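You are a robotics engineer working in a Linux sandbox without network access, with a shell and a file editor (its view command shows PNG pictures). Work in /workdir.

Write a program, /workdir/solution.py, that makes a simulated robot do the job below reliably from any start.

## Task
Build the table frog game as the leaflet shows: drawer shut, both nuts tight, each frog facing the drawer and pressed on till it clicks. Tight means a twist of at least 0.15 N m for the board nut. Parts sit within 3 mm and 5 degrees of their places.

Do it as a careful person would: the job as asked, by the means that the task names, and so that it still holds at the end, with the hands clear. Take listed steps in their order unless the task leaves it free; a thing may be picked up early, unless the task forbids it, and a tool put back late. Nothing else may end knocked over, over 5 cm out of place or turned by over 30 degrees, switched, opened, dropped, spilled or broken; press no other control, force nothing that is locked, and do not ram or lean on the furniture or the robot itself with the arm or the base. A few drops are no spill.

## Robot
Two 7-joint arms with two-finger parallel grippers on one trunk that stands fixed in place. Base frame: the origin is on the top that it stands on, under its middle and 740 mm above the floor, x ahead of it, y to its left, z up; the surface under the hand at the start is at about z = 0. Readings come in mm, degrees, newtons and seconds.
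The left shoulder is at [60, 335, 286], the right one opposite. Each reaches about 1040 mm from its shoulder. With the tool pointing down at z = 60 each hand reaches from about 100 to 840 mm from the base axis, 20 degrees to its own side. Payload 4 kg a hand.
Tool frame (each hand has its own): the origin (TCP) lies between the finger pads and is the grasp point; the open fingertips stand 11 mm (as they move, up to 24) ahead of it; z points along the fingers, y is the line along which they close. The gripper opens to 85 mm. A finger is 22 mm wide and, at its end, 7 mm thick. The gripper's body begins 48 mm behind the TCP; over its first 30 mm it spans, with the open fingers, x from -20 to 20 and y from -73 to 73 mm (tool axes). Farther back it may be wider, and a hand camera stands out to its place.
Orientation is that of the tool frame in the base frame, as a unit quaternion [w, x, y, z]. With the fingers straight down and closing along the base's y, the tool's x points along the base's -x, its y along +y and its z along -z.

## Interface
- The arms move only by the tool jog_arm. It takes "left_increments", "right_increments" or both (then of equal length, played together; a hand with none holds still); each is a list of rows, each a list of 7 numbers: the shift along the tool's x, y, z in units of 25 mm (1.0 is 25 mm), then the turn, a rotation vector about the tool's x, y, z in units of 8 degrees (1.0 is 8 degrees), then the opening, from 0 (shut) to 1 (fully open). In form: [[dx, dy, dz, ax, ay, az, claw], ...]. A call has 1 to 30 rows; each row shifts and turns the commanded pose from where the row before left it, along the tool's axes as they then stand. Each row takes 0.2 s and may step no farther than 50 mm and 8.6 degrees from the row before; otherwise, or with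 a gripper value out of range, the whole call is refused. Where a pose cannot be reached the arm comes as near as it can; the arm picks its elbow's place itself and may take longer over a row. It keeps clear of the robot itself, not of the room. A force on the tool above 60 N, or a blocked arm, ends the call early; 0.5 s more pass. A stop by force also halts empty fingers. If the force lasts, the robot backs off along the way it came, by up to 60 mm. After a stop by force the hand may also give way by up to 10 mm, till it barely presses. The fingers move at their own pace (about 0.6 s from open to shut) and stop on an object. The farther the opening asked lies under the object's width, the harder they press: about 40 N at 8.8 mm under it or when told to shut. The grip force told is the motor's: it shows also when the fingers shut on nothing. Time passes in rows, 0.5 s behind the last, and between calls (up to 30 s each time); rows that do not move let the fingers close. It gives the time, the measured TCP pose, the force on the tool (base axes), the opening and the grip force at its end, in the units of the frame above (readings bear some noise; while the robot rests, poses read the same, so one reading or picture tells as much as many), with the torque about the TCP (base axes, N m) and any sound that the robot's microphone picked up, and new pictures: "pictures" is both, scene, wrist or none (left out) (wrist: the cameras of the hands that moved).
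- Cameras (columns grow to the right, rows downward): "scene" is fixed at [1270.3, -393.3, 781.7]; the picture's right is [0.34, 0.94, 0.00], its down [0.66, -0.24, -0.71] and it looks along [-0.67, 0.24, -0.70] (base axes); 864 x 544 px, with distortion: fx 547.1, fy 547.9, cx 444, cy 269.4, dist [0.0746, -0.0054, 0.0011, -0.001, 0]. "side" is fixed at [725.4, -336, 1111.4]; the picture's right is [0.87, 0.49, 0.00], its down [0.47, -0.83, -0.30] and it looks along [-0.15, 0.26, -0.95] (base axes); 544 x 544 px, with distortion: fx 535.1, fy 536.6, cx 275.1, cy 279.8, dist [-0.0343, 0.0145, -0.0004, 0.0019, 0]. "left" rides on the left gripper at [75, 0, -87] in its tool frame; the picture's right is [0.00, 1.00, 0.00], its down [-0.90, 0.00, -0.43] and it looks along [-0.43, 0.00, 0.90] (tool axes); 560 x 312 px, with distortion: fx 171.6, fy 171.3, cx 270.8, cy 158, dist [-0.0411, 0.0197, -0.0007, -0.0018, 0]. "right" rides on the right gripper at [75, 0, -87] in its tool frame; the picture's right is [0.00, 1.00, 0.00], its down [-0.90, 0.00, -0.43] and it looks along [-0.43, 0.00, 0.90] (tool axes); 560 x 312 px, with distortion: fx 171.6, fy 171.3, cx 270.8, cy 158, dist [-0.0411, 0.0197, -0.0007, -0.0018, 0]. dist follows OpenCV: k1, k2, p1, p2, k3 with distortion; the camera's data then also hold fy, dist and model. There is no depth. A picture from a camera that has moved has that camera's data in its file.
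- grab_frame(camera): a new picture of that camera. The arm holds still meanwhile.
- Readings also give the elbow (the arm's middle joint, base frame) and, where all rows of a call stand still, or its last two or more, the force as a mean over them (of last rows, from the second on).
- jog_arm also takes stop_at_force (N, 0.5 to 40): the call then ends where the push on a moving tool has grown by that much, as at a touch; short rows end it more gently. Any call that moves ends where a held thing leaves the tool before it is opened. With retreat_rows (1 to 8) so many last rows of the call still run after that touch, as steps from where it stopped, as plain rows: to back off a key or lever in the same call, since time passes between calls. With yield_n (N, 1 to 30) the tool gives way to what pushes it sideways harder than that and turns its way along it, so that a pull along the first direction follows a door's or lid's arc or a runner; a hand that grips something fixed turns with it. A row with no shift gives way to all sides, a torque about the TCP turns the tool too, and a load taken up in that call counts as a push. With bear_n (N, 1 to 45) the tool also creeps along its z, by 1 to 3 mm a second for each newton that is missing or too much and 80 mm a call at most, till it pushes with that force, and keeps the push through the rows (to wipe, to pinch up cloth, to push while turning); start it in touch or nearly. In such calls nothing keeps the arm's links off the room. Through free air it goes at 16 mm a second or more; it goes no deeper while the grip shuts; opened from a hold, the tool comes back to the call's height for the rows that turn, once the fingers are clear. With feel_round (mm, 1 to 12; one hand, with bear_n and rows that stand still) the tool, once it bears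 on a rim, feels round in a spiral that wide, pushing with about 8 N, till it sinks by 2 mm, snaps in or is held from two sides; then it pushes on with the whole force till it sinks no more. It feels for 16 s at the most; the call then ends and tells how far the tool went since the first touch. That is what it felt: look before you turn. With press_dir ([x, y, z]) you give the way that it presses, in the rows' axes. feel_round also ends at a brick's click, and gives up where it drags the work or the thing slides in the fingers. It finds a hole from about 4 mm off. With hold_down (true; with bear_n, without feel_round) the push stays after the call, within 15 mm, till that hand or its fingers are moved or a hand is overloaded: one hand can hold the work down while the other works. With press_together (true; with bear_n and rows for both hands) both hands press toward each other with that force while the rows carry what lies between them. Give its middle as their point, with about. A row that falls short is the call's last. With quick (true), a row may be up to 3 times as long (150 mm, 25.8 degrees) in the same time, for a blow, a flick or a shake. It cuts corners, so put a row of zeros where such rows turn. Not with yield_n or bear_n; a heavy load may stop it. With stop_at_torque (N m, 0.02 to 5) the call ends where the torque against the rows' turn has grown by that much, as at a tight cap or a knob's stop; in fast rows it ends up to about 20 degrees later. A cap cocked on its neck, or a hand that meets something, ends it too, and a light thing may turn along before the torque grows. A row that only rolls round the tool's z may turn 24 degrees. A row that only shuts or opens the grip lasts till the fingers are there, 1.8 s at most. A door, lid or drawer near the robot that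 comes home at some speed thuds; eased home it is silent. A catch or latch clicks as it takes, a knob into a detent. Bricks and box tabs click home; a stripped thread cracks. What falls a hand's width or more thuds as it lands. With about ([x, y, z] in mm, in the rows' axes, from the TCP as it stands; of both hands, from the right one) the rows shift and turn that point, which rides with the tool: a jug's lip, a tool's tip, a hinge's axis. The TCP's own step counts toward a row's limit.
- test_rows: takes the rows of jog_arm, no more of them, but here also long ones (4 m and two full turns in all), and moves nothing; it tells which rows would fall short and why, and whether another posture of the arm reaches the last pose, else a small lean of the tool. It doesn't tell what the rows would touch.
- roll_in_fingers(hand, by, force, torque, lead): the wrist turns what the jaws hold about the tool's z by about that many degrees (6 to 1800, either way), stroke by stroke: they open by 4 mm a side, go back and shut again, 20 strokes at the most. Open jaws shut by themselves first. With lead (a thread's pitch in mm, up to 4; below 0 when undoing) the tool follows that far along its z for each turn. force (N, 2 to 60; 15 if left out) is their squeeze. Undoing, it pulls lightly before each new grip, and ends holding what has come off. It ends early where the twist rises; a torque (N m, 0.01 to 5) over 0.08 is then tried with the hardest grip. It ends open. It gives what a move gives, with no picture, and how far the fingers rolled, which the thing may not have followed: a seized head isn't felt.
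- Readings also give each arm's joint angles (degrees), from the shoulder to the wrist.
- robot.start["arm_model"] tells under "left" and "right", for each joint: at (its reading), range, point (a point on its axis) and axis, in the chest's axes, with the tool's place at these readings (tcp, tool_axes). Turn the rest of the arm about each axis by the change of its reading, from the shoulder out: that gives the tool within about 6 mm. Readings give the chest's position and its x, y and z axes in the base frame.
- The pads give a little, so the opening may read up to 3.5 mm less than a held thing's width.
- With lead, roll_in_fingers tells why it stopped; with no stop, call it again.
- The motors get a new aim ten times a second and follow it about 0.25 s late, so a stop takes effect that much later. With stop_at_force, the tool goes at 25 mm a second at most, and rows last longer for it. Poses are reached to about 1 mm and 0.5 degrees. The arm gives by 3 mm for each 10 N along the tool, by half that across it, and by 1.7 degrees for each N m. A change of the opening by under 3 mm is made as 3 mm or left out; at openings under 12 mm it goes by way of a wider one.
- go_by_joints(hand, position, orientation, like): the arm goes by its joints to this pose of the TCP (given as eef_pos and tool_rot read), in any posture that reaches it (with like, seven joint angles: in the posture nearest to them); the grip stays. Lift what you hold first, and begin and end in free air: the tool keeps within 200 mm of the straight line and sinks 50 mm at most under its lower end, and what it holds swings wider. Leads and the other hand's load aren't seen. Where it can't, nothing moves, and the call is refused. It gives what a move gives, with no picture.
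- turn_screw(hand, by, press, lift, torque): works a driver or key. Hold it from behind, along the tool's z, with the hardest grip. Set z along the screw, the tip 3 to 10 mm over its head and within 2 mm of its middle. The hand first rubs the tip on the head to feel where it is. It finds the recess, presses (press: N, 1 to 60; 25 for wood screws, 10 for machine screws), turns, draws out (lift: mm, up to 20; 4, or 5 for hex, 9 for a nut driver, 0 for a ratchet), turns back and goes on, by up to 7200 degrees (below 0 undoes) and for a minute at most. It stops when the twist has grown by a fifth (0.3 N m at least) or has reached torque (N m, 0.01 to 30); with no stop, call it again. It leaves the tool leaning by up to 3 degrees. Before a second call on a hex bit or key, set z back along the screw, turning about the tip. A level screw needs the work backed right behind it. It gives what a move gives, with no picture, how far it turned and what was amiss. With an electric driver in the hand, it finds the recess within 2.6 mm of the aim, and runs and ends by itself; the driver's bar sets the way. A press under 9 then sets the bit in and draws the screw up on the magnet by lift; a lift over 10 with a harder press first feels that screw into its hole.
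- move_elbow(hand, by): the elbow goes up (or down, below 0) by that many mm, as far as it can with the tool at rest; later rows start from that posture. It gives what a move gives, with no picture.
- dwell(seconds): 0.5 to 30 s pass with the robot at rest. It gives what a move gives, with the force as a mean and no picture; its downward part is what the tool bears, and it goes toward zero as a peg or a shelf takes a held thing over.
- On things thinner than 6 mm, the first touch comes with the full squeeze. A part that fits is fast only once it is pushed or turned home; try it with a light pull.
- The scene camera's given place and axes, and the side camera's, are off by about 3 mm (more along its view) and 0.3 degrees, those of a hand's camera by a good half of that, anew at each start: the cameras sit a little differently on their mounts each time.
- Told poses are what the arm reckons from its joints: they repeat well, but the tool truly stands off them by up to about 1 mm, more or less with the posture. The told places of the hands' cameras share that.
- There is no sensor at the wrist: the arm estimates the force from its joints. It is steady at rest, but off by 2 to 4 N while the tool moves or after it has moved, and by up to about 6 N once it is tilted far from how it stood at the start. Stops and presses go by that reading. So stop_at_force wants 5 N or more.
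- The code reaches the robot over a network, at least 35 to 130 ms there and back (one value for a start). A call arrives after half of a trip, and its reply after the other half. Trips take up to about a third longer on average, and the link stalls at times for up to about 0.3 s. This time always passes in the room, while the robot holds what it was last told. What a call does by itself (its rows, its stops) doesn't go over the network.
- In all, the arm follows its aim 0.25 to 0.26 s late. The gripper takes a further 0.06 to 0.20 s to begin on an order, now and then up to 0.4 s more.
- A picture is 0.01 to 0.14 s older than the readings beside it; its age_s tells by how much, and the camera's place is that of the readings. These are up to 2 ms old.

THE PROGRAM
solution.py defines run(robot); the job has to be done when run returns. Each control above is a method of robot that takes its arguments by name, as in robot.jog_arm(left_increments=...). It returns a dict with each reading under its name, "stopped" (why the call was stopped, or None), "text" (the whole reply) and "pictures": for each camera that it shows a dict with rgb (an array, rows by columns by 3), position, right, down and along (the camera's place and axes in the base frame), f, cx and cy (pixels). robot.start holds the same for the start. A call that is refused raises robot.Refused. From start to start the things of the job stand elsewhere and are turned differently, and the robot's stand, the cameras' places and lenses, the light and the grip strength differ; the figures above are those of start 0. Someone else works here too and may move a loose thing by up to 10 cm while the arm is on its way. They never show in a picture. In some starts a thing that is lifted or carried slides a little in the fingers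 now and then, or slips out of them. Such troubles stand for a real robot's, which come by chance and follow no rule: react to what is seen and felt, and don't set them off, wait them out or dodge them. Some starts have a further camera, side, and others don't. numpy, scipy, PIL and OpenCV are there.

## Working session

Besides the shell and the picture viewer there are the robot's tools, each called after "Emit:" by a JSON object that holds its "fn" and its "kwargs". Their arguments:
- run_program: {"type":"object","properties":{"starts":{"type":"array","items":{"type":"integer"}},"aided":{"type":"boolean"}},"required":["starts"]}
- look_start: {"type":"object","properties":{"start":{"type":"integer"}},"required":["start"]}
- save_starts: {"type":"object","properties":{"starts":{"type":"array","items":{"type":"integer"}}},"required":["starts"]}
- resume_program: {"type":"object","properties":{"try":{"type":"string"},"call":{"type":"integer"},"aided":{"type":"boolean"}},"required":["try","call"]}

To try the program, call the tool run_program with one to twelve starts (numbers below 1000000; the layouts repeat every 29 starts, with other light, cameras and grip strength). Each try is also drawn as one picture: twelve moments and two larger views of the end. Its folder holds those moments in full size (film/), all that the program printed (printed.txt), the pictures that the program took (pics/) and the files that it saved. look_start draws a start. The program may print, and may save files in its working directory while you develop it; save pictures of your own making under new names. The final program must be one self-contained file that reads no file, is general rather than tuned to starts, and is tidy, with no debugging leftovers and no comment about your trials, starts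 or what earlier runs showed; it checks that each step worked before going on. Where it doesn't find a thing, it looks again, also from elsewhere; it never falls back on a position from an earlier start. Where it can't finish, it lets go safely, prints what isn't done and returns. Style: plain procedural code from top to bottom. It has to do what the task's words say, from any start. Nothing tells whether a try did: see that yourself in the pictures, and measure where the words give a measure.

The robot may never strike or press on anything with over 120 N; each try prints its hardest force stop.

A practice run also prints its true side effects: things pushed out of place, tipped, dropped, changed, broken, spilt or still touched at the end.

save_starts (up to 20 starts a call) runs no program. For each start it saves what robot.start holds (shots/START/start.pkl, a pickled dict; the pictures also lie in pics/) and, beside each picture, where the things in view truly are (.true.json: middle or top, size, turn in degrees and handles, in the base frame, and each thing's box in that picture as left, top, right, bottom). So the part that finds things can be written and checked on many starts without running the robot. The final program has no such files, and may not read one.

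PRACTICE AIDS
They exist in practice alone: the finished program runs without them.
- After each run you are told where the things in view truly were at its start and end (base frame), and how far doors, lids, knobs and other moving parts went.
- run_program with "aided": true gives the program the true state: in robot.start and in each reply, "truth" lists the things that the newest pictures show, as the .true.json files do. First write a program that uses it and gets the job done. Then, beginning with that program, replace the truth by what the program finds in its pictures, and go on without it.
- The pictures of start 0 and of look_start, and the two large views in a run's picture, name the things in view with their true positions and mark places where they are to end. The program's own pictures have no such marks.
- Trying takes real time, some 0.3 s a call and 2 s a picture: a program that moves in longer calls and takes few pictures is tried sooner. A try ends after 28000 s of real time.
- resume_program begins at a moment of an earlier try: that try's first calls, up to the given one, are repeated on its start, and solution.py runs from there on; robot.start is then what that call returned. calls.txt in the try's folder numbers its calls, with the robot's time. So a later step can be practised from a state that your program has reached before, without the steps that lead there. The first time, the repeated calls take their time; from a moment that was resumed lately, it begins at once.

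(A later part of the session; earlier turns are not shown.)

```bash
cd /workdir && cat dev/a_math.py dev/b_kin.py dev/c_shapes.py dev/c_parts.py
```

```text
from functools import lru_cache

import cv2
import numpy as np
from scipy import fft, ndimage
from scipy.sparse.csgraph import dijkstra
from scipy.spatial.transform import Rotation

HANDS = ("left", "right")
UP = np.array([0.0, 0.0, 1.0])
RANDOM = np.random.default_rng(0)
S = {}  # what the program knows: the last readings, the places of things, what the hands hold


# ---------------------------------------------------------------- poses (4 x 4, mm and degrees)

def unit(v):
    v = np.asarray(v, float)
    return v / np.maximum(np.linalg.norm(v, axis=-1, keepdims=True), 1e-9)


def shift(x=0.0, y=0.0, z=0.0):
    T = np.eye(4)
    T[:3, 3] = x, y, z
    return T


def turn(axis, degrees):
    T = np.eye(4)
    axis = np.eye(3)["xyz".index(axis)] if isinstance(axis, str) else unit(axis)
    T[:3, :3] = Rotation.from_rotvec(axis * np.radians(degrees)).as_matrix()
    return T


def flat(x, y, yaw, z=0.0):
    return shift(x, y, z) @ turn("z", yaw)


def inv(T):
    return np.linalg.inv(T)


def apply(T, points):
    return np.asarray(points, float) @ T[:3, :3].T + T[:3, 3]


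def yaw_of(T):
    return float(np.degrees(np.arctan2(T[1, 0], T[0, 0])))


def wrap(degrees):
    return (degrees + 180.0) % 360.0 - 180.0


def rotvec(T):
    return np.degrees(Rotation.from_matrix(T[:3, :3]).as_rotvec())


def gap(A, B):
    """Distance and angle between two poses."""
    return float(np.linalg.norm(A[:3, 3] - B[:3, 3])), float(np.linalg.norm(rotvec(inv(A) @ B)))


def nudge(v):
    """The pose made of a shift v[:3] and a rotation vector v[3:]."""
    T = shift(*v[:3])
    T[:3, :3] = Rotation.from_rotvec(np.radians(v[3:])).as_matrix()
    return T


def blend(A, B, share):
    T = A @ nudge([0, 0, 0, *(rotvec(inv(A) @ B) * share)])
    T[:3, 3] = A[:3, 3] + (B[:3, 3] - A[:3, 3]) * share
    return T


def raised(T, height):
    return shift(0, 0, height) @ T


def backed(T, distance):
    return T @ shift(0, 0, -distance)


DOWN = turn("y", 180)  # fingers down, closing along y, the camera toward -x


# ---------------------------------------------------------------- the arms

def read_arm(model, chest):
    """Joint points and axes of an arm at zero angles, in the base frame."""
    points = np.array(model["point"] + [model["tcp"]], float)
    axes = unit(model["axis"] + model["tool_axes"])
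    for i, angle in enumerate(model["at"]):
        R = turn(axes[i], -angle)[:3, :3]
        points[i + 1:] = (points[i + 1:] - points[i]) @ R.T + points[i]
        axes[i + 1:] = axes[i + 1:] @ R.T
    return {"points": points + chest, "axes": np.round(axes[:7]), "tool": np.round(axes[7:]).T,
            "range": np.array(model["range"], float)}


def spin(axis, radians):
    K = np.cross(np.eye(3), axis)
    return np.eye(3) + np.sin(radians)[:, None, None] * K + (1 - np.cos(radians))[:, None, None] * (K @ K)


def forward(hand, Q):
    """For each row of joint angles: the joints' points, their axes and the tool's pose."""
    arm = S["arm"][hand]
    Q = np.radians(np.atleast_2d(Q))
    R = np.tile(np.eye(3), (len(Q), 1, 1))
    points, axes = [np.tile(arm["points"][0], (len(Q), 1))], []
    for i in range(7):
        axes.append(R @ arm["axes"][i])
        R = R @ spin(arm["axes"][i], Q[:, i])
        points.append(points[-1] + R @ (arm["points"][i + 1] - arm["points"][i]))
    T = np.tile(np.eye(4), (len(Q), 1, 1))
    T[:, :3, :3], T[:, :3, 3] = R @ arm["tool"], points[-1]
    return np.stack(points, 1), np.stack(axes, 1), T


def follow(hand, Q, T, rounds=4):
    """Moves each row of joint angles, by as little as will do, to its tool pose; tells which arrived."""
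    Q = np.array(np.atleast_2d(Q), float)
    for i in range(rounds + 1):
        points, axes, now = forward(hand, Q)
        miss = np.concatenate([(T[..., :3, 3] - now[:, :3, 3]) / 300, Rotation.from_matrix(
            T[..., :3, :3] @ now[:, :3, :3].transpose(0, 2, 1)).as_rotvec()], 1)
        if i < rounds:
            J = np.concatenate([np.cross(axes, points[:, 7:] - points[:, :7]) / 300, axes], 2)
            step = J @ np.linalg.solve(J.transpose(0, 2, 1) @ J + 1e-4 * np.eye(6), miss[..., None])
            Q += np.clip(np.degrees(step[..., 0]), -25, 25)
    return Q, np.linalg.norm(miss, axis=1) < 0.003


def joint_room(hand, Q):
    """Degrees left to the nearest joint limit; a stretched elbow counts as a limit."""
    low, high = S["arm"][hand]["range"].T
    return np.minimum(Q - low - [0, 0, 0, 6, 0, 0, 0], high - Q).min(-1)


def zyz(R, flip):
    first = np.arctan2(flip * R[:, 1, 2], flip * R[:, 0, 2])
    last = np.arctan2(flip * R[:, 2, 1], -flip * R[:, 2, 0])
    return np.degrees(np.stack([first, flip * np.arccos(np.clip(R[:, 2, 2], -1, 1)), last], 1))


def postures(hand, poses, swivels=(0, -15, 15, -30, 30, -50, 50, -70, 70)):
    """Postures that reach the tool poses, as the poses' indices and the joint angles."""
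    arm = S["arm"][hand]
    poses = np.reshape(poses, (-1, 4, 4))
    shoulder = arm["points"][1]
    upper, fore, tool = np.diff(arm["points"][[1, 3, 5, 7], 2])
    reach = poses[:, :3, 3] - tool * poses[:, :3, 2] - shoulder
    far = np.linalg.norm(reach, axis=1)
    index = np.repeat(np.flatnonzero((far < upper + fore - 1) & (far > 230)), len(swivels))
    if not len(index):
        return index, np.zeros((0, 7))
    swivel = np.radians(np.resize(swivels, len(index)))[:, None]
    reach, far = reach[index], far[index, None]
    n = reach / far
    u = unit(UP - n * n[:, 2:])
    along = (far ** 2 + upper ** 2 - fore ** 2) / (2 * far)
    elbow = along * n + np.sqrt(upper ** 2 - along ** 2) * (np.cos(swivel) * u + np.sin(swivel) * np.cross(n, u))
    z1, z2 = unit(elbow), unit(reach - elbow)
    y = unit(np.cross(z1, z2))
    bend = np.degrees(np.arccos(np.sum(z1 * z2, 1)))[:, None]
    wrist = np.stack([np.cross(y, z2), y, z2], 1) @ poses[index, :3, :3] @ arm["tool"].T
    Q = np.concatenate([np.hstack([zyz(np.stack([np.cross(y, z1), y, z1], 2), a), bend, zyz(wrist, b)])
                        for a in (1, -1) for b in (1, -1)]) * arm["axes"].sum(1)
    index = np.tile(index, 4)
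    keep = joint_room(hand, Q) > 0
    if not keep.any():
        return index[keep], Q[keep]
    index = index[keep]
    Q, arrived = follow(hand, Q[keep], poses[index], 3)
    keep = arrived & (joint_room(hand, Q) > 2)
    return index[keep], Q[keep]


# ---------------------------------------------------------------- shapes

def block(x0, x1, y0, y1, z0, z1, radius=0.0):
    """A solid, as its frame, its half sizes and the radius by which it is padded all round."""
    return shift((x0 + x1) / 2, (y0 + y1) / 2, (z0 + z1) / 2), np.abs([x1 - x0, y1 - y0, z1 - z0]) / 2, radius


def rod(a, b, radius):
    way = np.subtract(b, a)
    frame = shift(*np.add(a, b) / 2) @ turn("z", np.degrees(np.arctan2(way[1], way[0])))
    frame = frame @ turn("y", np.degrees(np.arctan2(np.hypot(*way[:2]), way[2])))
    return frame, np.array([0, 0, np.linalg.norm(way) / 2]), radius


def placed(T, blocks):
    return [(T @ frame, half, radius) for frame, half, radius in blocks]


def line(a, b, radius=0.0, pitch=4.0):
    """Outline rows (point, direction, facing, radius) along an edge or, with a radius, a rod's two sides."""
    a, b = np.array(a, float), np.array(b, float)
    count = max(2, int(np.linalg.norm(b - a) / pitch))
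    points = a + (b - a) * ((np.arange(count) + 0.5) / count)[:, None]
    return np.array([[*p, *unit(b - a), 0, 0, 0, r] for p in points for r in {radius, -radius}])


def ring(x, y, z, radius, count=24, facing=None):
    """Outline rows round a level circle; facing: (outward, upward) of the side from which it shows."""
    angle = np.arange(count) * 2 * np.pi / count
    c, s, one = np.cos(angle), np.sin(angle), np.ones(count)
    out, upward = facing or (0, 0)
    return np.column_stack([x + radius * c, y + radius * s, z * one, -s, c, 0 * one,
                            out * c, out * s, upward * one, 0 * one])


def loop(x0, x1, y0, y1, z, pitch=4.0):
    corners = [(x0, y0, z), (x1, y0, z), (x1, y1, z), (x0, y1, z)]
    return np.concatenate([line(corners[i - 1], corners[i], pitch=pitch) for i in range(4)])


def uprights(x0, x1, y0, y1, z0, z1, pitch=4.0):
    return np.concatenate([line((x, y, z0), (x, y, z1), pitch=pitch) for x in (x0, x1) for y in (y0, y1)])


def cage(x0, x1, y0, y1, z0, z1, pitch=4.0):
    return np.concatenate([loop(x0, x1, y0, y1, z0, pitch), loop(x0, x1, y0, y1, z1, pitch),
                           uprights(x0, x1, y0, y1, z0, z1, pitch)])


def moved_outline(T, rows):
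    return np.column_stack([apply(T, rows[:, :3]), rows[:, 3:6] @ T[:3, :3].T, rows[:, 6:9] @ T[:3, :3].T, rows[:, 9]])


def fingertip(opening):
    """How far the fingertips stand ahead of the TCP."""
    return float(np.sqrt(57.5 ** 2 - (opening / 2 - 5.7) ** 2) - 33)


def link(a, b, half_width, radius):
    """A bar of a finger's linkage, between two (y, z) points of the tool's frame."""
    way = np.subtract(b, a)
    frame = shift(0, *np.add(a, b) / 2) @ turn("x", np.degrees(np.arctan2(way[1], way[0])))
    return frame, np.array([half_width - radius, np.linalg.norm(way) / 2, 0]), radius


def finger_blocks(opening):
    """Both fingers in the tool's frame: the pads and their linkages."""
    y, tip = opening / 2, fingertip(opening)
    swing = np.arccos((y - 5.7) / 57.5) - np.radians(49.9)
    knuckle = 30.6 + 31.5 * np.cos(swing) + 4.1 * np.sin(swing), -83.5 + 31.5 * np.sin(swing) - 4.1 * np.cos(swing)
    finger = [block(-11, 11, y, y + 7.5, tip - 38, tip), link((y + 7.5, tip - 42), (y + 25.5, tip - 51), 14, 6),
              link((y + 25.5, tip - 51), knuckle, 14, 6), link(knuckle, (30.6, -83.5), 14, 7),
              link((13.2, -77.5), (y + 7.5, tip - 44.5), 19.5, 6)]
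    return finger + placed(turn("z", 180), finger)


@lru_cache(64)
def hand_blocks(opening):
    """The hand in the tool's frame: fingers, palm, body, the boxes on both sides of it and the wrist."""
    return finger_blocks(opening) + [
        block(-20, 20, -28, 28, -100, -48), rod((0, 0, -125), (0, 0, -310), 42), block(-52, -30, -21, 21, -124, -81),
        block(30, 94, -15, 15, -120, -84), block(30, 82, -45, 45, -175, -138)]


UNKNOWN, GREY, WHITE, RED, BROWN, WOOD, BRASS, GREEN, BLUE, PAPER, PRINT = range(11)
EVIDENCE = np.array([  # for a colour that is expected (row), what it counts when this one is seen (column)
    # unknown grey white red brown wood brass green blue
    [0, 0, 0, 0, 0, 0, 0, 0, 0],
    [0, 0, 0, 0, 0, 0, 0, 0, 0],
    [0, -0.4, 1, -0.3, -0.3, -0.3, -0.3, -0.3, -0.3],
    [0, -1, -0.5, 1, 0.2, -0.4, -0.4, -0.5, -0.5],
    [0, -1, -1, 0.4, 1, 0.2, -0.3, -0.5, -0.5],
    [0, -1, -1, -0.4, 0.2, 1, 0.3, -0.5, -0.5],
    [0, -1, -0.2, -0.3, 0.3, 0.7, 1, -0.5, -0.5],
    [0, -0.7, -1, -0.3, -0.3, -0.3, -0.3, 1, -0.3],
    [0, -0.7, -1, 0, -0.3, -0.3, 0, 0, 1],
    [0, 0.3, 1, -1, -1, -1, -1, -1, -1],
    [0, -0.4, -0.7, 0.5, 0.5, 0.5, 1, 1, 0.4]])


def painted(colour, points):
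    return np.column_stack([points, np.full(len(points), colour)])


def coat(colour, blocks, pitch):
    """Points (x, y, z, colour) all over the blocks' faces."""
    points = []
    for frame, half, _ in blocks:
        grid = np.stack(np.meshgrid(*(np.linspace(-1, 1, int(2 * h / pitch) + 2) for h in half)), -1).reshape(-1, 3)
        points.append(apply(frame, grid[np.abs(grid).max(1) == 1] * half))
    return painted(colour, np.concatenate(points))


def coat_round(colour, shape, pitch, drum=False):
    """Points (x, y, z, colour) all over the image of the unit ball, or of the unit drum, under a 4 x 4 map."""
    size = np.linalg.norm(shape[:3, :3], axis=0).max()
    points = unit(coat(colour, [block(-size, size, -size, size, -size, size)], pitch * 1.3)[:, :3])
    if drum:
        points /= np.maximum(np.hypot(points[:, 0], points[:, 1]), np.abs(points[:, 2]))[:, None]
    return painted(colour, apply(shape, points))


def moved_skin(T, skin):
    return np.column_stack([apply(T, skin[:, :3]), skin[:, 3]])


def egg(x, y, z, a, b, c, tilt=0.0):
    return shift(x, y, z) @ turn("x", tilt) @ np.diag([a, b, c, 1.0])


# ---------------------------------------------------------------- the parts
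# Each has its origin in the middle of its foot, x along its width and its front toward -y.

SIDES = (-1, 1)


def grips(point, width, closing, leans, gape=16.0, roll=0.0, cost=0.0, final=True):
    """Grips with the pads' ends round a point, closing along the part's y turned by closing degrees."""
    return [{"pose": shift(*point) @ turn("z", closing) @ turn("y", roll) @ turn("z", half) @ DOWN @ turn("y", lean)
             @ shift(0, 0, 9 - fingertip(width)), "width": width, "gape": min(85, width + gape), "final": final,
             "slant": np.eye(4), "tipped": np.eye(4), "cost": cost + 0.1 * abs(lean) + 0.004 * lean ** 2}
            for half in (0, 180) for lean in leans]


def turned(T, ways):
    return [{**grip, "pose": T @ grip["pose"]} for grip in ways]


def part(outline, blocks, skin, cell, rolls=(0,), ends=(0,), **more):
    """A part's edges, solids and coloured surface; cell is the grain with which it is searched for.

    It has the same shape when it is rolled about its x, or turned about its z, by any of these angles."""
    skin = np.concatenate(skin)
    middle, colours = (skin[:, :3].min(0) + skin[:, :3].max(0)) / 2, skin[:, 3].astype(int)
    return {"outline": np.concatenate(outline), "blocks": blocks, "skin": skin, "cell": cell, "middle": middle,
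            "colour": np.bincount(colours, np.where(colours == BROWN, 1e-3, 1)).argmax(), "palette": EVIDENCE[np.unique(colours)].max(0),
            "flips": [shift(*middle) @ turn("z", end) @ turn("x", roll) @ shift(*-middle) for end in ends for roll in rolls],
            "rests": [np.eye(4)], "symmetry": 360, "round": False, **more}


def cabinet_model():
    outline = [line((-95, -75, 62), (95, -75, 62)), line((-81, -63, 62), (81, -63, 62)), loop(-95, 95, 51, 75, 80),
               line((-81, -75, 52), (81, -75, 52)), line((-81, -63, 52), (81, -63, 52)), line((-95, -75, 12), (95, -75, 12)),
               loop(-90.6, 90.6, 58.5, 67.5, 80), loop(-95, 95, -75, 75, 0, 8), uprights(-95, 95, -75, 75, 0, 62)]
    blocks = [block(-95, 95, -75, -63, 52, 62), block(-95, 95, 51, 75, 0, 80), block(-95, 95, -75, 75, 0, 12)]
    for s in SIDES:
        outline += [line((95 * s, -75, 62), (95 * s, 51, 62)), line((81 * s, -63, 62), (81 * s, 51, 62)),
                    line((81 * s, -75, 12), (81 * s, -75, 52)), line((81 * s, -75, 12), (81 * s, 51, 12), pitch=8),
                    line((88 * s, -42, 63), (88 * s, -42, 75), 3, 3), line((95 * s, 51, 62), (95 * s, 51, 80))]
        blocks += [block(81 * s, 95 * s, -75, 75, 0, 62), block(85.5 * s, 90.5 * s, -44.5, -39.5, 62, 76)]
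    skin = [coat(GREEN, blocks, 4.5), coat(BROWN, [block(-78, 78, -72, 48, 12.1, 12.1)], 3)]
    return part(outline, blocks, skin, 8, grips=grips((0, 63, 60), 24, 0, (0, -15, 15, -30, 30)))


def drawer_model():
    outline = [cage(-88, 88, -58, -50, 0, 38), line((-80, 76, 36), (80, 76, 36)), line((-80, 76, 0), (80, 76, 0), pitch=8),
               loop(-73.4, 73.4, -35.3, 69.3, 36), line((0, -76, 19), (0, -66, 19), 8.7, 3)]
    blocks = [block(-88, 88, -58, -50, 0, 38), block(-80, 80, -50, -35.3, 0, 36), block(-80, 80, 69.3, 76, 0, 36),
              block(-80, 80, -50, 76, 0, 5), block(-8, 8, -76, -58, 11, 27)]
    leans = (0, -20, 20, -35, 35, -50, 50)
    held = []
    for s in SIDES:
        outline += [line((80 * s, -50, 36), (80 * s, 76, 36)), line((80 * s, 76, 0), (80 * s, 76, 36)),
                    line((80 * s, -50, 0), (80 * s, 76, 0), pitch=8)]
        outline += [loop(a * s, b * s, c, d, 34, 3) for a, b in ((18.5, 22.6), (29.5, 33.5)) for c, d in ((-35.3, -29.3), (63.3, 69.3))]
        blocks += [block(73.4 * s, 80 * s, -50, 76, 0, 36)]
        held += grips((26 * s, -43.65, 26), 28.7, 0, leans, 8) + grips((26 * s, 69.65, 23), 12.7, 0, leans, cost=2, final=False)
        held += [grip for y in (0, 30) for grip in grips((76.7 * s, y, 23), 6.6, 90, leans, 20, cost=2 + y / 10, final=False)]
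    return part(outline, blocks, [coat(RED, blocks[:1], 3), coat(WOOD, blocks[1:], 4)], 7, grips=held)


def board_model():
    outline = [cage(-95, 95, -62.5, 62.5, 0, 8), ring(0, -27.5, 8, 17), ring(0, -27.5, 8, 12.5)]
    outline += [line((x, 32.5, 9), (x, 32.5, 14), 3, 2) for x in (-60, 0, 60)]
    blocks = [block(-95, 95, -62.5, 62.5, 0, 8)] + [block(x - 2.5, x + 2.5, 30, 35, 8, 15) for x in (-60, 0, 60)]
    held = grips((0, -27.5, 23), 52, 90, (0, -15, 15, -30, 30, -42, 42))
    for s in SIDES:
        outline += [ring(88 * s, -29.5, 8, 3.5, 12), ring(52 * s, -23.5, 8, 15), ring(52 * s, -23.5, 8, 10.5),
                    loop(18 * s, 26 * s, -39.5, -32.3, 37), loop(18 * s, 26 * s, -22.7, -15.5, 37),
                    uprights(18 * s, 26 * s, -39.5, -15.5, 8, 37)]
        blocks += [block(18 * s, 26 * s, -39.5, -15.5, 8, 37)]
        held += grips((22 * s, -27.5, 23), 24, 0, (0, -15, 15, -30, 30), cost=8)
    skin = [coat(WHITE, blocks[:1], 3.5), coat(BLUE, blocks[4:], 3)]
    skin += [coat_round(BROWN, egg(x, y, 8.1, r, r, 0.05), 2, True) for x, y, r in ((0, -27.5, 17), (52, -23.5, 15), (-52, -23.5, 15))]
    return part(outline, blocks, skin, 6, grips=held)


def holder_model():
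    rails = [(y + s * half, y + s * (half + 6)) for y, half in ((-50, 3.5), (0, 3.5), (50, 4.7)) for s in SIDES]
    blocks = [block(-60, 60, -70, 70, 0, 10)] + [block(-60, 60, *rail, 10, 22) for rail in rails]
    return part([cage(-60, 60, -70, 70, 0, 10)] + [loop(-60, 60, *rail, 22, 6) for rail in rails], blocks, [coat(BROWN, blocks, 3.5)], 6)


def plate(half, thick, height):
    """The outline of an upright plate; its short edges, which tell most when it is held, have many points."""
    ends = [line((half * s, -1.4, z), (half * s, 1.4, z), pitch=0.25) for s in SIDES for z in (0, height)]
    return [cage(-half, half, -thick / 2, thick / 2, 0, height, 3)] + ends


def divider_model():
    """Beside the backboard the hand comes down at a slant, and rights itself partly before it shuts."""
    held = [{**grip, "slant": inv(grip["pose"]) @ shift(0, 0, 26) @ turn("x", roll) @ shift(0, 0, -23) @ grip["pose"]}
            for grip in grips((0, 0, 23.5), 6, 0, (0,), 10, cost=20) + grips((0, 0, 26), 6, 0, (-15, 15), 10, cost=24) for roll in (-14, 14)]
    held += grips((0, 0, 23), 6, 0, (0,), 12) + grips((0, 0, 26), 6, 0, (-15, 15, -25, 25), 12, cost=4)
    rests = [np.eye(4)]
    for s in SIDES:
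        rests += [shift(0, 0, 3) @ turn("x", 90 * s) @ shift(0, 0, -15.5)]
        held += grips((24 * s, 0, 23), 6, 0, (0,), 12, cost=60)
        held += [grip for roll in (25, 55, 90, 125) for grip in grips((42 * s, 0, 24 - roll / 11), 6, 0, (0,), 12, roll * s, 10, False)]
        for x in (-38, -19, 0, 19, 38):  # by its edges, when it lies on a face
            held += turned(inv(rests[-1]), grips((x, 0, 9.7), 31, 0, (0,), 12, 0, 10, False) + grips((x, 0, 13.6), 31, 0, (-25, 25), 12, 0, 15, False))
    blocks = [block(-51.5, 51.5, -3, 3, 0, 31)]
    return part(plate(51.5, 6, 31), blocks, [coat(BRASS, blocks, 2)], 4, (0, 180), (0, 180), symmetry=180, rests=rests, grips=held)


def backboard_model():
    """It is held off its middle, so that the hand's camera sees down along one end."""
    blocks = [block(-90, 90, -4, 4, 0, 128)]
    held = [grip for s in SIDES for grip in grips((30 * s, 0, 105), 8, 0, (0, -15, 15, -30, 30))
            if apply(grip["pose"], (75, 0, -87))[0] * s > 96]
    rests = [np.eye(4)]
    for s in SIDES:
        rests += [shift(0, 0, 4) @ turn("x", 90 * s) @ shift(0, 0, -64)]
        for x, z, roll in [(x, 64 + 50 * s, 90 - 90 * s) for x in (-70, -35, 0, 35, 70)] + [(76 * s, z, 90 * s) for z in (20, 64, 108)]:
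            held += grips((x, 0, z), 8, 0, (0, -30, 30), 16, roll, 10, False)
    skin = coat(BLUE, blocks, 3)
    x, y, z = skin[:, :3].T
    for colour, spot in ((RED, np.abs(z - 108) < 16), (GREEN, np.abs(z - 36) < 10), (BRASS, np.hypot(x / 2 - 20, z - 77) < 8)):
        skin[spot & (y < -3) & (np.abs(x) < 82), 3] = colour
    return part(plate(90, 8, 128), blocks, [skin], 7, (0, 180), (0, 180), rests=rests, grips=held)


def wheel_model():
    """The wheel lies on two of its four blades."""
    blades = [shift(0, 0, 12.7) @ turn("x", angle) for angle in (45, 135)]
    outline = [moved_outline(T, cage(-16, 16, -16, 16, -2, 2, 3)) for T in blades]
    outline += [line((17 * s, 0, 12.7), (28 * s, 0, 12.7), 3, 2) for s in SIDES]
    outline += [moved_outline(shift(0, 0, 12.7) @ turn("y", 90 * s), ring(0, 0, 29, 3, 10, (-1, 0))) for s in SIDES]
    blocks = [b for T in blades for b in placed(T, [block(-16, 16, -16, 16, -2, 2)])] + [block(-29, 29, -2.5, 2.5, 10.2, 15.2)]
    held = grips((0, 0, 11.5), 25.4, 0, (0,)) + grips((0, 0, 15), 58, 90, (-15, 15, -30, 30), cost=8)
    held += grips((0, 0, 15.5), 25.4, 0, (-20, 20, -35, 35, -50, 50), final=False) + grips((0, 0, 16), 58, 90, (-45, 45), cost=8, final=False)
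    return part(outline, blocks, [coat(RED, blocks[:2], 1.2)], 2, (0, 90, 180, 270), (0, 180), symmetry=180, grips=held)


def nut_model():
    outline = [ring(0, 0, 13, 12.8), ring(0, 0, 13, 3, 12), line((0, 0, 1), (0, 0, 12), 12.8, 2), ring(0, 0, 0, 12.8, 24, (1, 0))]
    upright = [grip for closing in range(0, 180, 30) for grip in grips((0, 0, 11), 25.5, closing, (0,))]
    leaning = [grip for closing in range(0, 180, 30) for z, lean in ((14, 20), (15, 35), (16, 50))
               for grip in grips((0, 0, z), 25.5, closing, (-lean, lean), final=False)]
    return part(outline, [block(-9, 9, -9, 9, 4, 9, 4)], [coat_round(BRASS, egg(0, 0, 6.5, 12.8, 12.8, 6.5), 0.9, True)], 2,
                (0, 180), symmetry=10, grips=upright + leaning)


def frog_model(radius):
    """On its round foot: the tongue, the body and both jaws, then haunches, eyes, pupils and forelegs."""
    eggs = [egg(0, -11, 26.1, 12.2, 8.1, 6.6), egg(0, 4.1, 12.5, 18, 18.4, 16.1), egg(0, -11.8, 19, 16.2, 14.6, 4.6),
            egg(0, -6.1, 33.7, 16.4, 15.9, 5.5, -35.3)]
    for s in SIDES:
        eggs += [egg(16.2 * s, 6, 7.1, 4.6, 11.5, 8.2), egg(9.7 * s, -3.4, 38.8, 4.5, 4.5, 4.5),
                 egg(10.9 * s, -7.4, 41.1, 2, 2, 2), egg(10.8 * s, -12, 7.8, 3.7, 3.7, 8.9)]
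    scale = radius / 23
    eggs = [egg(0, 0, 6, radius, radius, 6)] + [egg(0, 0, 12, scale, scale, scale) @ e for e in eggs]
    outline = [ring(0, 0, z, radius, 32, facing) for z, facing in ((0, (1, 0)), (0, (0, -1)), (12, (1, 0)), (12, (0, 1)))]
    outline += [line((0, 0, 1), (0, 0, 11), radius, 2), ring(0, 0, 0, 3.2, 10, (0, -1))]
    side = 0.55 * radius
    blocks = [block(-side, side, -side, side, 0.45 * radius, 0.45 * radius, 0.45 * radius),
              block(-9 * scale, 9 * scale, -17 * scale, 12 * scale, 12, 12 + 35 * scale, 9 * scale)]
    skin = [coat_round(RED if i == 1 else BRASS, e, 1.3 * scale, i == 0) for i, e in enumerate(eggs)]
    held = [grip for closing in (90, 75, 105) for grip in grips((0, 0, 11.5), 2 * radius, closing, (0,), 9, cost=abs(closing - 90) / 3)]
    held += grips((0, 0, 14), 2 * radius, 90, (-15, 15, -28, 28), 9, cost=5)
    held = [{**grip, "cost": grip["cost"] + 15 * (grip["pose"][1, 0] > 0)} for grip in held]  # its turn shows best from the front
    rests = [np.eye(4)]
    for spun, tilt in ((0, 85), (52, 91), (-52, 91), (145, 97), (-145, 97), (180, 93), (105, 102.3), (-105, 102.3)):
        rests += [shift(0, 0, radius * np.sin(np.radians(tilt)) + max(0, 0.21 * (tilt - 90))) @ turn("x", tilt) @ turn("z", spun)]
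        edge = turn("z", 90 - spun) @ shift(-radius)  # it is stood up by its foot, and let go while it still leans on this edge
        for out, z, roll, lean in ((3, 9.5, 68, 30), (3, 9, 78, 26), (3, 8, 102, 0), (3, 8, 124, 0), (4, 6, 145, 0)):
            held += [{**grip, "tipped": edge @ turn("y", -lean) @ inv(edge)}
                     for grip in grips(apply(edge, (radius + out, 0, z)), 2 * radius, 90 - spun, (0,), 18, roll, final=False)]
    presses = grips((0, 0, 23), 36 * scale, 90, (0, -12, 12), 16)
    return part(outline, blocks, skin, 2.7 * scale, eggs=eggs, round=True, rests=rests, grips=held, presses=presses)


def leaflet_model():
    """A card that leans back over its foot; its print is a grid of pictures."""
    sheet = shift(0, -96, 2) @ turn("x", -30)
    pictures = [(x, 0, z) for x in (-154, -51, 51, 154) for z in (129, 219)] + [(-103, 0, 49), (103, 0, 49)]
    paper = [(x, 0, z) for x in (-198, -103, 0, 103, 198) for z in (85, 129, 174, 219, 260)] + [(x, 0, 49) for x in (-180, -35, 35, 180)]
    return part([moved_outline(sheet @ turn("x", 90), loop(-210, 210, 0, 304, 0, 8))],
                placed(sheet, [block(-210, 210, 0, 2, 0, 304)]) + [block(-210, 210, -96, 97, 0, 3)],
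                [painted(PRINT, apply(sheet, pictures * 2)), painted(PAPER, apply(sheet, paper))], 12)


KINDS = {"cabinet": cabinet_model(), "drawer": drawer_model(), "board": board_model(), "holder": holder_model(),
         "divider": divider_model(), "backboard": backboard_model(), "wheel": wheel_model(), "nut": nut_model(),
         "big frog": frog_model(23), "small frog": frog_model(16), "leaflet": leaflet_model()}
```

```bash
cd /workdir && cat dev/d_edges.py dev/e_space.py dev/f_move.py
```

```text
# ---------------------------------------------------------------- pictures and outlines

def project(view, points):
    """Pixels and depths of points given in the base frame."""
    p = (points - view["pose"][:3, 3]) @ view["pose"][:3, :3]
    depth = p[..., 2]
    x, y = p[..., 0] / np.maximum(depth, 1), p[..., 1] / np.maximum(depth, 1)
    k1, k2, p1, p2, k3 = view["dist"]
    r2 = np.minimum(x * x + y * y, 6.0)
    k = 1 + r2 * (k1 + r2 * (k2 + r2 * k3))
    u = x * k + 2 * p1 * x * y + p2 * (r2 + 2 * x * x)
    v = y * k + p1 * (r2 + 2 * y * y) + 2 * p2 * x * y
    K = view["K"]
    return np.stack([K[0, 0] * u + K[0, 2], K[1, 1] * v + K[1, 2]], -1), depth


def in_picture(view, pixels, depth, border=2):
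    rows, columns = view["rgb"].shape[:2]
    return ((depth > 20) & (pixels[..., 0] > border) & (pixels[..., 0] < columns - 1 - border)
            & (pixels[..., 1] > border) & (pixels[..., 1] < rows - 1 - border))


def on_level(view, pixels, z):
    """Where the rays through these pixels meet the level z."""
    pixels = np.reshape(pixels, (-1, 1, 2)).astype(float)
    xy = cv2.undistortPointsIter(pixels, view["K"], view["dist"], None, None, (3, 20, 1e-4))[:, 0]
    rays = np.column_stack([xy, np.ones(len(xy))]) @ view["pose"][:3, :3].T
    eye = view["pose"][:3, 3]
    return eye + rays * ((z - eye[2]) / np.minimum(rays[:, 2], -1e-3))[:, None]


def sample(image, pixels):
    grid = np.reshape(pixels, (pixels.shape[0], -1, 2)).astype(np.float32)
    values = cv2.remap(image, grid, None, cv2.INTER_LINEAR, borderMode=cv2.BORDER_REPLICATE)
    return values.reshape(pixels.shape[:-1] + image.shape[2:])


def sight(eye, points, blocks, grow=-0.3):
    """How much of the way from the eye to each point is free of the blocks: 1 for all of it."""
    free = np.ones(len(points))
    if not len(blocks) or not len(points):
        return free
    frames, half, radius = map(np.array, zip(*blocks))
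    half = half + radius[:, None] + grow
    centres, rays = frames[:, :3, 3] - eye, points - eye
    along = np.clip(rays @ centres.T / np.sum(rays ** 2, 1)[:, None], 0, 1)
    apart = np.sum(centres ** 2, 1) - 2 * along * (rays @ centres.T) + along ** 2 * np.sum(rays ** 2, 1)[:, None]
    p, b = np.nonzero(apart < np.sum(half ** 2, 1))
    start = np.einsum("bi,bij->bj", -centres, frames[:, :3, :3])[b]
    way = np.einsum("pi,pij->pj", rays[p], frames[b, :3, :3]) + 1e-7
    first, second = (-half[b] - start) / way, (half[b] - start) / way
    enter, leave = np.minimum(first, second).max(1), np.maximum(first, second).min(1)
    np.minimum.at(free, p, np.where((enter < leave) & (leave > 0), enter, 1))
    return free


def hidden(eye, points, blocks, grow=-0.3):
    """Which of the points lie behind one of the blocks, seen from the eye."""
    return sight(eye, points, blocks, grow) < 1


def rim(egg, eye):
    """Outline rows round an ellipsoid (the unit ball's image under a 4 x 4 map) as the eye sees it."""
    eye = apply(inv(egg), eye)
    u = unit(np.cross(eye, [0.3, 0.5, 0.81]))
    circle = ring(0, 0, 0, 1, int(8 + np.linalg.norm(egg[:3, :3])))[:, :6].reshape(-1, 2, 3)[..., :2] @ [u, np.cross(unit(eye), u)]
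    points = apply(egg, eye / (eye @ eye) + circle[:, 0] * np.sqrt(max(0, 1 - 1 / (eye @ eye))))
    return np.column_stack([points, unit(circle[:, 1] @ egg[:3, :3].T), np.zeros((len(points), 4))])


def behind_eggs(eye, points, eggs):
    covered = np.zeros(len(points), bool)
    for back in map(inv, eggs):
        start, way = apply(back, eye), (points - eye) @ back[:3, :3].T
        nearest = np.minimum(-(way @ start) / np.sum(way ** 2, 1), 1)
        covered |= np.linalg.norm(start + nearest[:, None] * way, axis=1) < 0.98
    return covered


def visible_outline(view, part, T, screens=()):
    """The outline's points that the view shows, with their directions, in the part's own frame."""
    eye = apply(inv(T), view["pose"][:3, 3])
    rows = np.concatenate([part["outline"]] + [rim(egg, eye) for egg in part.get("eggs", [])[1:]])
    points, along, facing, radius = np.split(rows, [3, 6, 9], 1)
    points = points + radius * unit(np.cross(along, points - eye))
    seen = (np.sum(facing * (eye - points), 1) >= 0) & in_picture(view, *project(view, apply(T, points)), 4)
    seen[seen] = ~(behind_eggs(eye, points[seen], part["eggs"]) if "eggs" in part else hidden(eye, points[seen], part["blocks"]))
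    seen[seen] = ~hidden(view["pose"][:3, 3], apply(T, points[seen]), view["screens"] + list(screens), 1.5)
    return points[seen], along[seen]


def find_edges(view, points, along, reach):
    """For outline points: the picture's normal, the nearby edge's pixel and that edge's contrast."""
    pixels = project(view, points)[0]
    tangent = unit(project(view, points + along)[0] - pixels)
    normal = tangent[:, ::-1] * [1, -1]
    steps = np.arange(-reach - 1, reach + 1.01, 0.5)
    grid = (pixels[:, None, None] + steps[:, None, None] * normal[:, None, None]
            + np.array([-1.2, 0, 1.2])[:, None] * tangent[:, None, None])
    profile = sample(view["soft"], grid).mean(2)
    slope = np.linalg.norm(profile[:, 2:] - profile[:, :-2], axis=2)
    before, middle, after = slope[:, :-2], slope[:, 1:-1], slope[:, 2:]
    contrast = middle / (profile[:, 2:-2].max(2) + 40)
    peaks = (middle >= before) & (middle > after)
    score = peaks * np.sqrt(np.minimum(contrast, 0.3)) * np.exp(-(steps[2:-2] / reach) ** 2 * 0.7)
    pick = np.arange(len(points)), score.argmax(1)
    bow = np.maximum(2 * middle - before - after, 1e-6)
    offset = steps[2:-2][pick[1]] + 0.25 * np.clip((after - before) / bow, -1, 1)[pick]
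    return normal, pixels + offset[:, None] * normal, (contrast * peaks)[pick]


def fit_outline(shots, spreads, reaches=(8, 5, 3, 2, 1.5)):
    """Fits numbers, each expected to be 0 give or take its spread, so that outlines lie on edges.

    A shot is (view, part, place, screens); place(numbers) is the part's pose. Returns the numbers and the
    share of the visible outline that lies on an edge; it is low too if the edges that run one way are missing."""
    spreads = np.array(spreads, float)
    x = np.zeros(len(spreads))
    share = 0.0
    for i, reach in enumerate(np.repeat(reaches, 2)):
        if i % 2 == 0:
            outlines = [visible_outline(view, part, place(x), screens) for view, part, place, screens in shots]
        rows, misses, weights, ways = [], [], [], []
        for (view, _, place, _), (points, along) in zip(shots, outlines):
            if len(points) < 4:
                continue
            T = place(x)
            normal, target, contrast = find_edges(view, apply(T, points), along @ T[:3, :3].T, reach)
            pixels = project(view, apply(T, points))[0]
            moved = [project(view, apply(place(x + 0.05 * e), points))[0] for e in np.eye(len(x))]
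            rows.append(np.sum((np.array(moved) - pixels) * normal, 2).T / 0.05)
            misses.append(np.sum((target - pixels) * normal, 1))
            weights.append(np.clip((contrast - 0.03) / 0.07, 0, 1))
            ways.append(np.abs(along).argmax(1))
        if sum(map(len, misses)) < 12:
            return x, 0.0
        J, miss, weight, way = map(np.concatenate, (rows, misses, weights, ways))
        step = np.zeros(len(x))
        for width in (0.6 * reach, 0.4 * reach, 0.3 * reach, 0.3 * reach):
            w = weight / (1 + ((miss - J @ step) / width) ** 2) ** 2 / max(width, 0.5) ** 2 * 0.2
            step = np.linalg.solve(J.T @ (J * w[:, None]) + np.diag(spreads ** -2), J.T @ (w * miss) - x / spreads ** 2)
        x = x + step
        found = (np.abs(miss - J @ step) < 0.8) & (weight > 0.3)
        share = min([found.mean()] + [found[way == i].mean() + 0.2 for i in (0, 1) if np.sum(way == i) >= 8])
        S['groups'] = (found.mean(), [(np.sum(way == i), round(float(found[way == i].mean()), 2) if np.any(way == i) else 0) for i in (0, 1)])
    return x, share


# ---------------------------------------------------------------- where things are, and the room between them

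POST = [block(0, 0, 0, 0, -50, 25, 52), block(-102, 90, -27, 27, 66, 118), rod((8, 0, 100), (-160, 0, 736), 20),
        block(-2000, -250, -2000, 2000, -100, 300)]  # the robot's post, and the room behind it, where no camera looks
TABLE = block(-2000, 2000, -2000, 2000, -100, 0)
UNSEEN = block(150, 2000, -2000, 2000, -100, 275)  # anything may stand in here until the table has been looked over


def tool(hand):
    w, x, y, z = S["now"][hand + "_tool_rot"]
    T = shift(*(S["bias"][hand] + S["now"][hand + "_eef_pos"]))
    T[:3, :3] = Rotation.from_quat([x, y, z, w]).as_matrix()
    return T


def joints(hand):
    return np.array(S["now"][hand + "_joint angles"], float)


def opening_of(hand):
    return float(np.clip(S["now"][hand + "_gripper_width"], 0, 85))


def other(hand):
    return HANDS[hand == "left"]


def kind_of(name):
    return KINDS[S["things"][name]["kind"]]


def pose_of(name):
    """A thing's or a hand's pose in the base frame. A thing's own pose is kept relative to what bears it."""
    if name is None:
        return np.eye(4)
    if name in HANDS:
        return tool(name)
    return pose_of(S["things"][name]["on"]) @ S["things"][name]["pose"]


def is_found(name):
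    return pose_of(name)[2, 3] > -1000


def put(name, T, on=None):
    S["things"][name].update(on=on, pose=inv(pose_of(on)) @ T)


def rides(name, bearer):
    return name == bearer or (name in S["things"] and rides(S["things"][name]["on"], bearer))


def held_by(hand):
    return next((name for name, thing in S["things"].items() if thing["on"] == hand), None)


def blocks_on(bearer):
    """The solids of a thing and of all that it bears, or of what a hand holds, in the bearer's frame."""
    back = inv(pose_of(bearer))
    return [b for name in S["things"] if rides(name, bearer) for b in placed(back @ pose_of(name), kind_of(name)["blocks"])]


def thing_blocks(*without):
    return [b for name in S["things"] if not any(rides(name, w) for w in without)
            for b in placed(pose_of(name), kind_of(name)["blocks"])]


def column(hand):
    x, y, z = S["arm"][hand]["points"][1]
    return rod((x, y, 0), (x, y, z), 56)


def arm_blocks(hand, q):
    points, _, T = forward(hand, q)
    return [rod(points[0, 1], points[0, 3], 58), rod(points[0, 3], points[0, 5], 52)] + placed(T[0], hand_blocks(85))


def robot_blocks(hand):
    """What of the robot is in a hand's way: the post and the other arm."""
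    return POST + [column(other(hand))] + arm_blocks(other(hand), joints(other(hand)))


def clearance(poses, moving, still, horizon=40.0):
    """For each pose of the moving solids, how far they keep from the still ones at least (up to the horizon)."""
    poses = np.reshape(poses, (-1, 4, 4))
    room = np.full(len(poses), horizon)
    if not len(moving) or not len(still):
        return room
    (frames, half, radius), (still_frames, still_half, still_radius) = ([*map(np.array, zip(*b))] for b in (moving, still))
    frames = poses[:, None] @ frames
    offset = (frames[:, :, :3, 3] @ still_frames[:, :3, :3].transpose(1, 0, 2).reshape(3, -1)).reshape(len(poses), len(half), -1, 3)
    offset -= (still_frames[:, None, :3, 3] @ still_frames[:, :3, :3])[:, 0]
    outside = np.maximum(np.abs(offset) - still_half, 0)
    span = (np.linalg.norm(half, axis=1) + radius)[:, None] + still_radius + horizon
    i, a, b = np.nonzero(np.einsum("...i,...i", outside, outside) < span ** 2)
    # The gap of two boxes is at least their gap along any axis: try their faces, their edges and the nearest way.
    R = still_frames[b, :3, :3].transpose(0, 2, 1) @ frames[i, a, :3, :3]
    centre, half, still_half = offset[i, a, b], half[a], still_half[b]
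    point = centre
    for _ in range(3):
        local = np.einsum("pi,pij->pj", np.clip(point, -still_half, still_half) - centre, R)
        point = centre + np.einsum("pij,pj->pi", R, np.clip(local, -half, half))
    edges = R.transpose(0, 2, 1)
    axes = unit(np.concatenate([np.broadcast_to(np.eye(3), R.shape), edges, *(np.cross(e, edges) for e in np.eye(3)),
                                (point - np.clip(point, -still_half, still_half))[:, None]], 1))
    gaps = np.abs(axes @ centre[..., None]) - np.abs(axes) @ still_half[..., None] - np.abs(axes @ R) @ half[..., None]
    gaps = np.where(np.abs(axes).sum(2) > 0.9, gaps[..., 0], -1e3)
    np.minimum.at(room, i, gaps.max(1) - radius[a] - still_radius[b])
    return room


def arm_clearance(hand, Q, still):
    """How far the upper arm and the forearm keep from the solids, and the hand from its own upper arm."""
    points, axes, T = forward(hand, Q)
    room = np.full(len(T), np.inf)
    for joint, radius, solids in ((1, 62, still), (3, 58, still + [column(hand)])):
        frames = np.tile(np.eye(4), (len(T), 1, 1))
        z = unit(points[:, joint + 2] - points[:, joint])
        x = unit(np.cross(axes[:, joint], z))
        frames[:, :3] = np.stack([x, np.cross(z, x), z, points[:, joint]], 2)
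        length = np.linalg.norm(points[0, joint + 2] - points[0, joint])
        room = np.minimum(room, clearance(frames, [rod((0, 0, 0), (0, 0, length), radius)], solids))
        if joint == 1:
            own = clearance(inv(frames) @ T, hand_blocks(85)[10:], [rod((0, 0, 0), (0, 0, length), radius)])
            room = np.minimum(room, own)
    return room


def posture_cost(hand, Q):
    """Low for an elbow that stands high, a wrist that isn't turned over and joints far from their limits."""
    elbow = forward(hand, Q)[0][:, 3]
    return (np.maximum(0, 25 - joint_room(hand, Q)) + 0.06 * (700 - elbow[:, 2]) + 0.06 * np.abs(Q[:, [2, 4]]).sum(1)
            + 0.05 * np.maximum(0, np.abs(elbow[:, 1]) - 450) + 0.02 * np.abs(Q - joints(hand)).max(1))


def postures_for(hand, paths, still):
    """For each path (a few tool poses), the best posture at its last pose from which the arm can follow it all.

    Returns the postures and their costs, which are infinite where there is none."""
    paths = np.array(paths)
    best, cost = np.zeros((len(paths), 7)), np.full(len(paths), np.inf)
    index, Q = postures(hand, paths[:, 0])
    worst = np.zeros(len(index))
    for step in range(paths.shape[1]):
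        if len(index):
            Q, arrived = follow(hand, Q, paths[index, step], 5 if step else 0)
            room = arm_clearance(hand, Q, still)
            worst = np.maximum(worst, posture_cost(hand, Q) + 0.5 * np.maximum(0, 25 - room))
            keep = arrived & (joint_room(hand, Q) > 3) & (room > 2)
            index, Q, worst = index[keep], Q[keep], worst[keep]
    for i in np.argsort(-worst):
        best[index[i]], cost[index[i]] = Q[i], worst[i]
    return best, cost


def route(hand, goal):
    """Postures that lead the arm, and what it holds, clear of everything to the goal posture; or None.

    A tree of free ways grows from either end, upward first and then at random, until the two meet."""
    still = thing_blocks(hand) + robot_blocks(hand) + [S["ground"]]
    moving = hand_blocks(opening_of(hand)) + blocks_on(hand)
    roots = np.array([joints(hand), goal])
    ends = forward(hand, roots)[2]
    heavy = held_by(hand) and kind_of(held_by(hand))["cell"] > 5.5
    lowest = ends[:, 2, 2].max() + (0.25 if heavy else 0.6)

    def room(Q):
        T = forward(hand, Q)[2]
        free = np.minimum(clearance(T, moving, still + [column(hand)]), arm_clearance(hand, Q, still) + 10)
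        return np.where((T[:, 2, 2] < lowest) & (joint_room(hand, Q) > 1), free, -100)

    def free_share(a, b):
        for pitch in (8, 1.5):
            Q = np.linspace(a, b, int(np.abs(b - a).max() / pitch) + 2)
            away = np.linalg.norm(forward(hand, Q)[2][:, None, :3, 3] - ends[:, :3, 3], axis=2)
            free = room(Q) > np.minimum((margins + 0.15 * away).min(1), margin)
            if not free.all():
                return (free.argmin() - 1) / (len(Q) - 1)
        return 1

    def nearest(tree, q):
        return sorted(tree, key=lambda path: np.linalg.norm((path[-1] - q) * [1, 1, 0.7, 0.8, 0.4, 0.4, 0.2]))

    margins = np.minimum(room(roots) - 3, 25)
    trees = [[[root]] for root in roots]
    for i in range(900):
        mine, theirs, margin = trees[i % 2], trees[1 - i % 2], max(10, 25 - i / 20)
        q = mine[-1 if i < 8 else RANDOM.integers(len(mine))][-1]
        if i < 8 or RANDOM.random() < 0.5:
            step = np.array([0, 0, 0, 90.0 * (i > 1)]) if i < 8 else RANDOM.normal([0, 0, 0, 50], [90, 90, 40, 70])
            T = forward(hand, q)[2][0]
            target = follow(hand, q, shift(*step[[0, 1, 3]]) @ T @ turn("z", step[2]), 6)[0][0]
        else:
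            target = q + RANDOM.random() * (theirs[RANDOM.integers(len(theirs))][-1] - q) + RANDOM.normal(0, 18, 7)
        path = nearest(mine, target)[0]
        share = free_share(path[-1], target)
        if share < 1:
            target = path[-1] + 0.8 * share * (target - path[-1])
            if share <= 0 or free_share(path[-1], target) < 1:
                continue
        mine.append(path + [target])
        for rest in nearest(theirs, target)[:4 if i < 8 else 1]:
            if free_share(target, rest[-1]) == 1:
                path, way = (mine[-1] + rest[::-1])[::-1 if i % 2 else 1], []
                while len(path) > 1:
                    path = path[next(j for j in range(len(path) - 1, 0, -1) if j == 1 or free_share(path[0], path[j]) == 1):]
                    way.append(path[0])
                S['tries'] = i
                return way
    return None


# ---------------------------------------------------------------- moving

class Trouble(Exception):
    """A step didn't go as it should; it is tried anew."""


class Stuck(Exception):
    """The job can't go on."""


def call(control, **arguments):
    """Makes a call that moves the robot, keeps its readings and tells why it stopped, if it did."""
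    try:
        S["now"] = getattr(S["robot"], control)(**arguments)
    except S["robot"].Refused as refusal:
        return f"refused: {refusal}"
    S["clicks"] += any(word in str(S["now"].get("heard")) for word in ("snap", "click"))
    for hand in HANDS:
        name = held_by(hand)
        if name and (opening_of(hand) < 0.3 * S["things"][name]["grip"]["width"] or f"{hand} hand): the held thing left" in str(S["now"]["stopped"])):
            put(name, pose_of(name))
            S["things"][name]["dropped"] = True
            S["lost"].add(name)
            raise Trouble(f"the {name} slipped out of the fingers")
    return S["now"]["stopped"]


def play(hand, poses, **limits):
    """Leads the tool through the poses, a row for each."""
    steps = [inv(a) @ b for a, b in zip([tool(hand), *poses], poses)]
    rows = [[*step[:3, 3] / 25, *rotvec(step) / 8, S["claw"][hand] / 85] for step in steps]
    return call("jog_arm", **{hand + "_increments": np.array(rows).tolist()}, **limits)


def glide(hand, *targets, pace=20.0, **limits):
    """Leads the tool along straight lines through the targets, by at most pace (mm) a row."""
    poses = [tool(hand)]
    for target in targets:
        start = poses[-1]
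        far, angle = gap(start, target)
        count = int(max(far / pace, angle / 5)) + 1
        poses += [blend(start, target, (i + 1) / count) for i in range(count)]
    for first in range(1, len(poses), 30):
        stopped = play(hand, poses[first:first + 30], **limits)
        if stopped:
            return stopped
    return None


def set_claw(hand, opening):
    S["claw"][hand] = float(np.clip(opening, 0, 85))
    play(hand, [tool(hand)])


def bear(hand, way, force, rows=2, move=np.eye(4), **limits):
    """Lets the tool creep along a way (base frame) until it pushes with this force, and keep it through a move."""
    poses = [blend(tool(hand), move @ tool(hand), (i + 1) / rows) for i in range(rows)]
    return play(hand, poses, bear_n=force, press_dir=(way @ tool(hand)[:3, :3]).tolist(), **limits)


def swing(hand, goal, depth=0):
    """Goes by the joints, in pieces whose tool path stays near a straight line; tells whether the posture was kept."""
    start = joints(hand)
    T = forward(hand, np.linspace(start, goal, 13))[2]
    straight = np.linspace(T[0, :3, 3], T[-1, :3, 3], 13)
    bowed = np.linalg.norm(T[:, :3, 3] - straight, axis=1).max() > 140 or T[:, 2, 3].min() < T[[0, -1], 2, 3].min() - 30
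    x, y, z, w = Rotation.from_matrix(T[-1, :3, :3]).as_quat()
    stopped = "refused" if bowed and depth < 3 else call(
        "go_by_joints", hand=hand, position=T[-1, :3, 3].tolist(), orientation=[w, x, y, z], like=goal.tolist())
    if stopped and stopped.startswith("refused"):
        if depth < 4:
            return swing(hand, (start + goal) / 2, depth + 1) and swing(hand, goal, depth + 1)
        stopped = glide(hand, *T[4::4], stop_at_force=20)
    if stopped and "held thing left" not in stopped:
        raise Trouble(stopped)
    return not stopped and np.abs(joints(hand) - goal).max() < 6


def travel(hand, goal):
    """Brings the arm into the goal posture, clear of everything; where it takes another posture, it plans anew."""
    def arrived():
        now, wanted = forward(hand, [joints(hand), goal])[::2][0]
        return np.linalg.norm(now - wanted, axis=1).max() < 40 and np.abs(joints(hand) - goal).max() < 45 and at_pose()

    def at_pose():
        return np.all(np.less(gap(*forward(hand, [joints(hand), goal])[2]), (4, 2)))

    for _ in range(4):
        if not arrived():
            way = route(hand, goal)
            if not (way and all(swing(hand, posture) for posture in way)):
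                DBG('  off the way' if way else '  no way', joints(hand), goal)
    if not at_pose():
        raise Trouble(f"no free way for the {hand} arm")


def reach(hand, poses, more=()):
    """The best posture for each of these tool poses and its cost, which is infinite where the hand has no room."""
    still = thing_blocks(*HANDS) + POST + [column(other(hand)), S["ground"], *more]
    room = clearance(poses, hand_blocks(opening_of(hand)) + blocks_on(hand), still + [column(hand)])
    Q, cost = postures_for(hand, np.array(poses)[:, None], still)
    return Q, cost + np.where(room > 20, 0, np.inf)


def go_to(hand, poses, more=()):
    """Goes to the first of the tool poses that has room and can be reached; tells whether there was one."""
    Q, cost = reach(hand, poses, more)
    cost = cost + 3 * np.arange(len(poses))
    if np.isfinite(cost.min()):
        travel(hand, Q[cost.argmin()])
    return np.isfinite(cost.min())


def park(hand):
    """Takes an arm out of the other's way."""
    side = 1 if hand == "left" else -1
    S["watched"] = False
    spot = flat(300, 450 * side, 180 + 30 * side, 430) @ DOWN
    if gap(tool(hand), spot)[0] > 60:
        go_to(hand, [spot, raised(spot, 50), shift(50, 0, 0) @ spot])
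```

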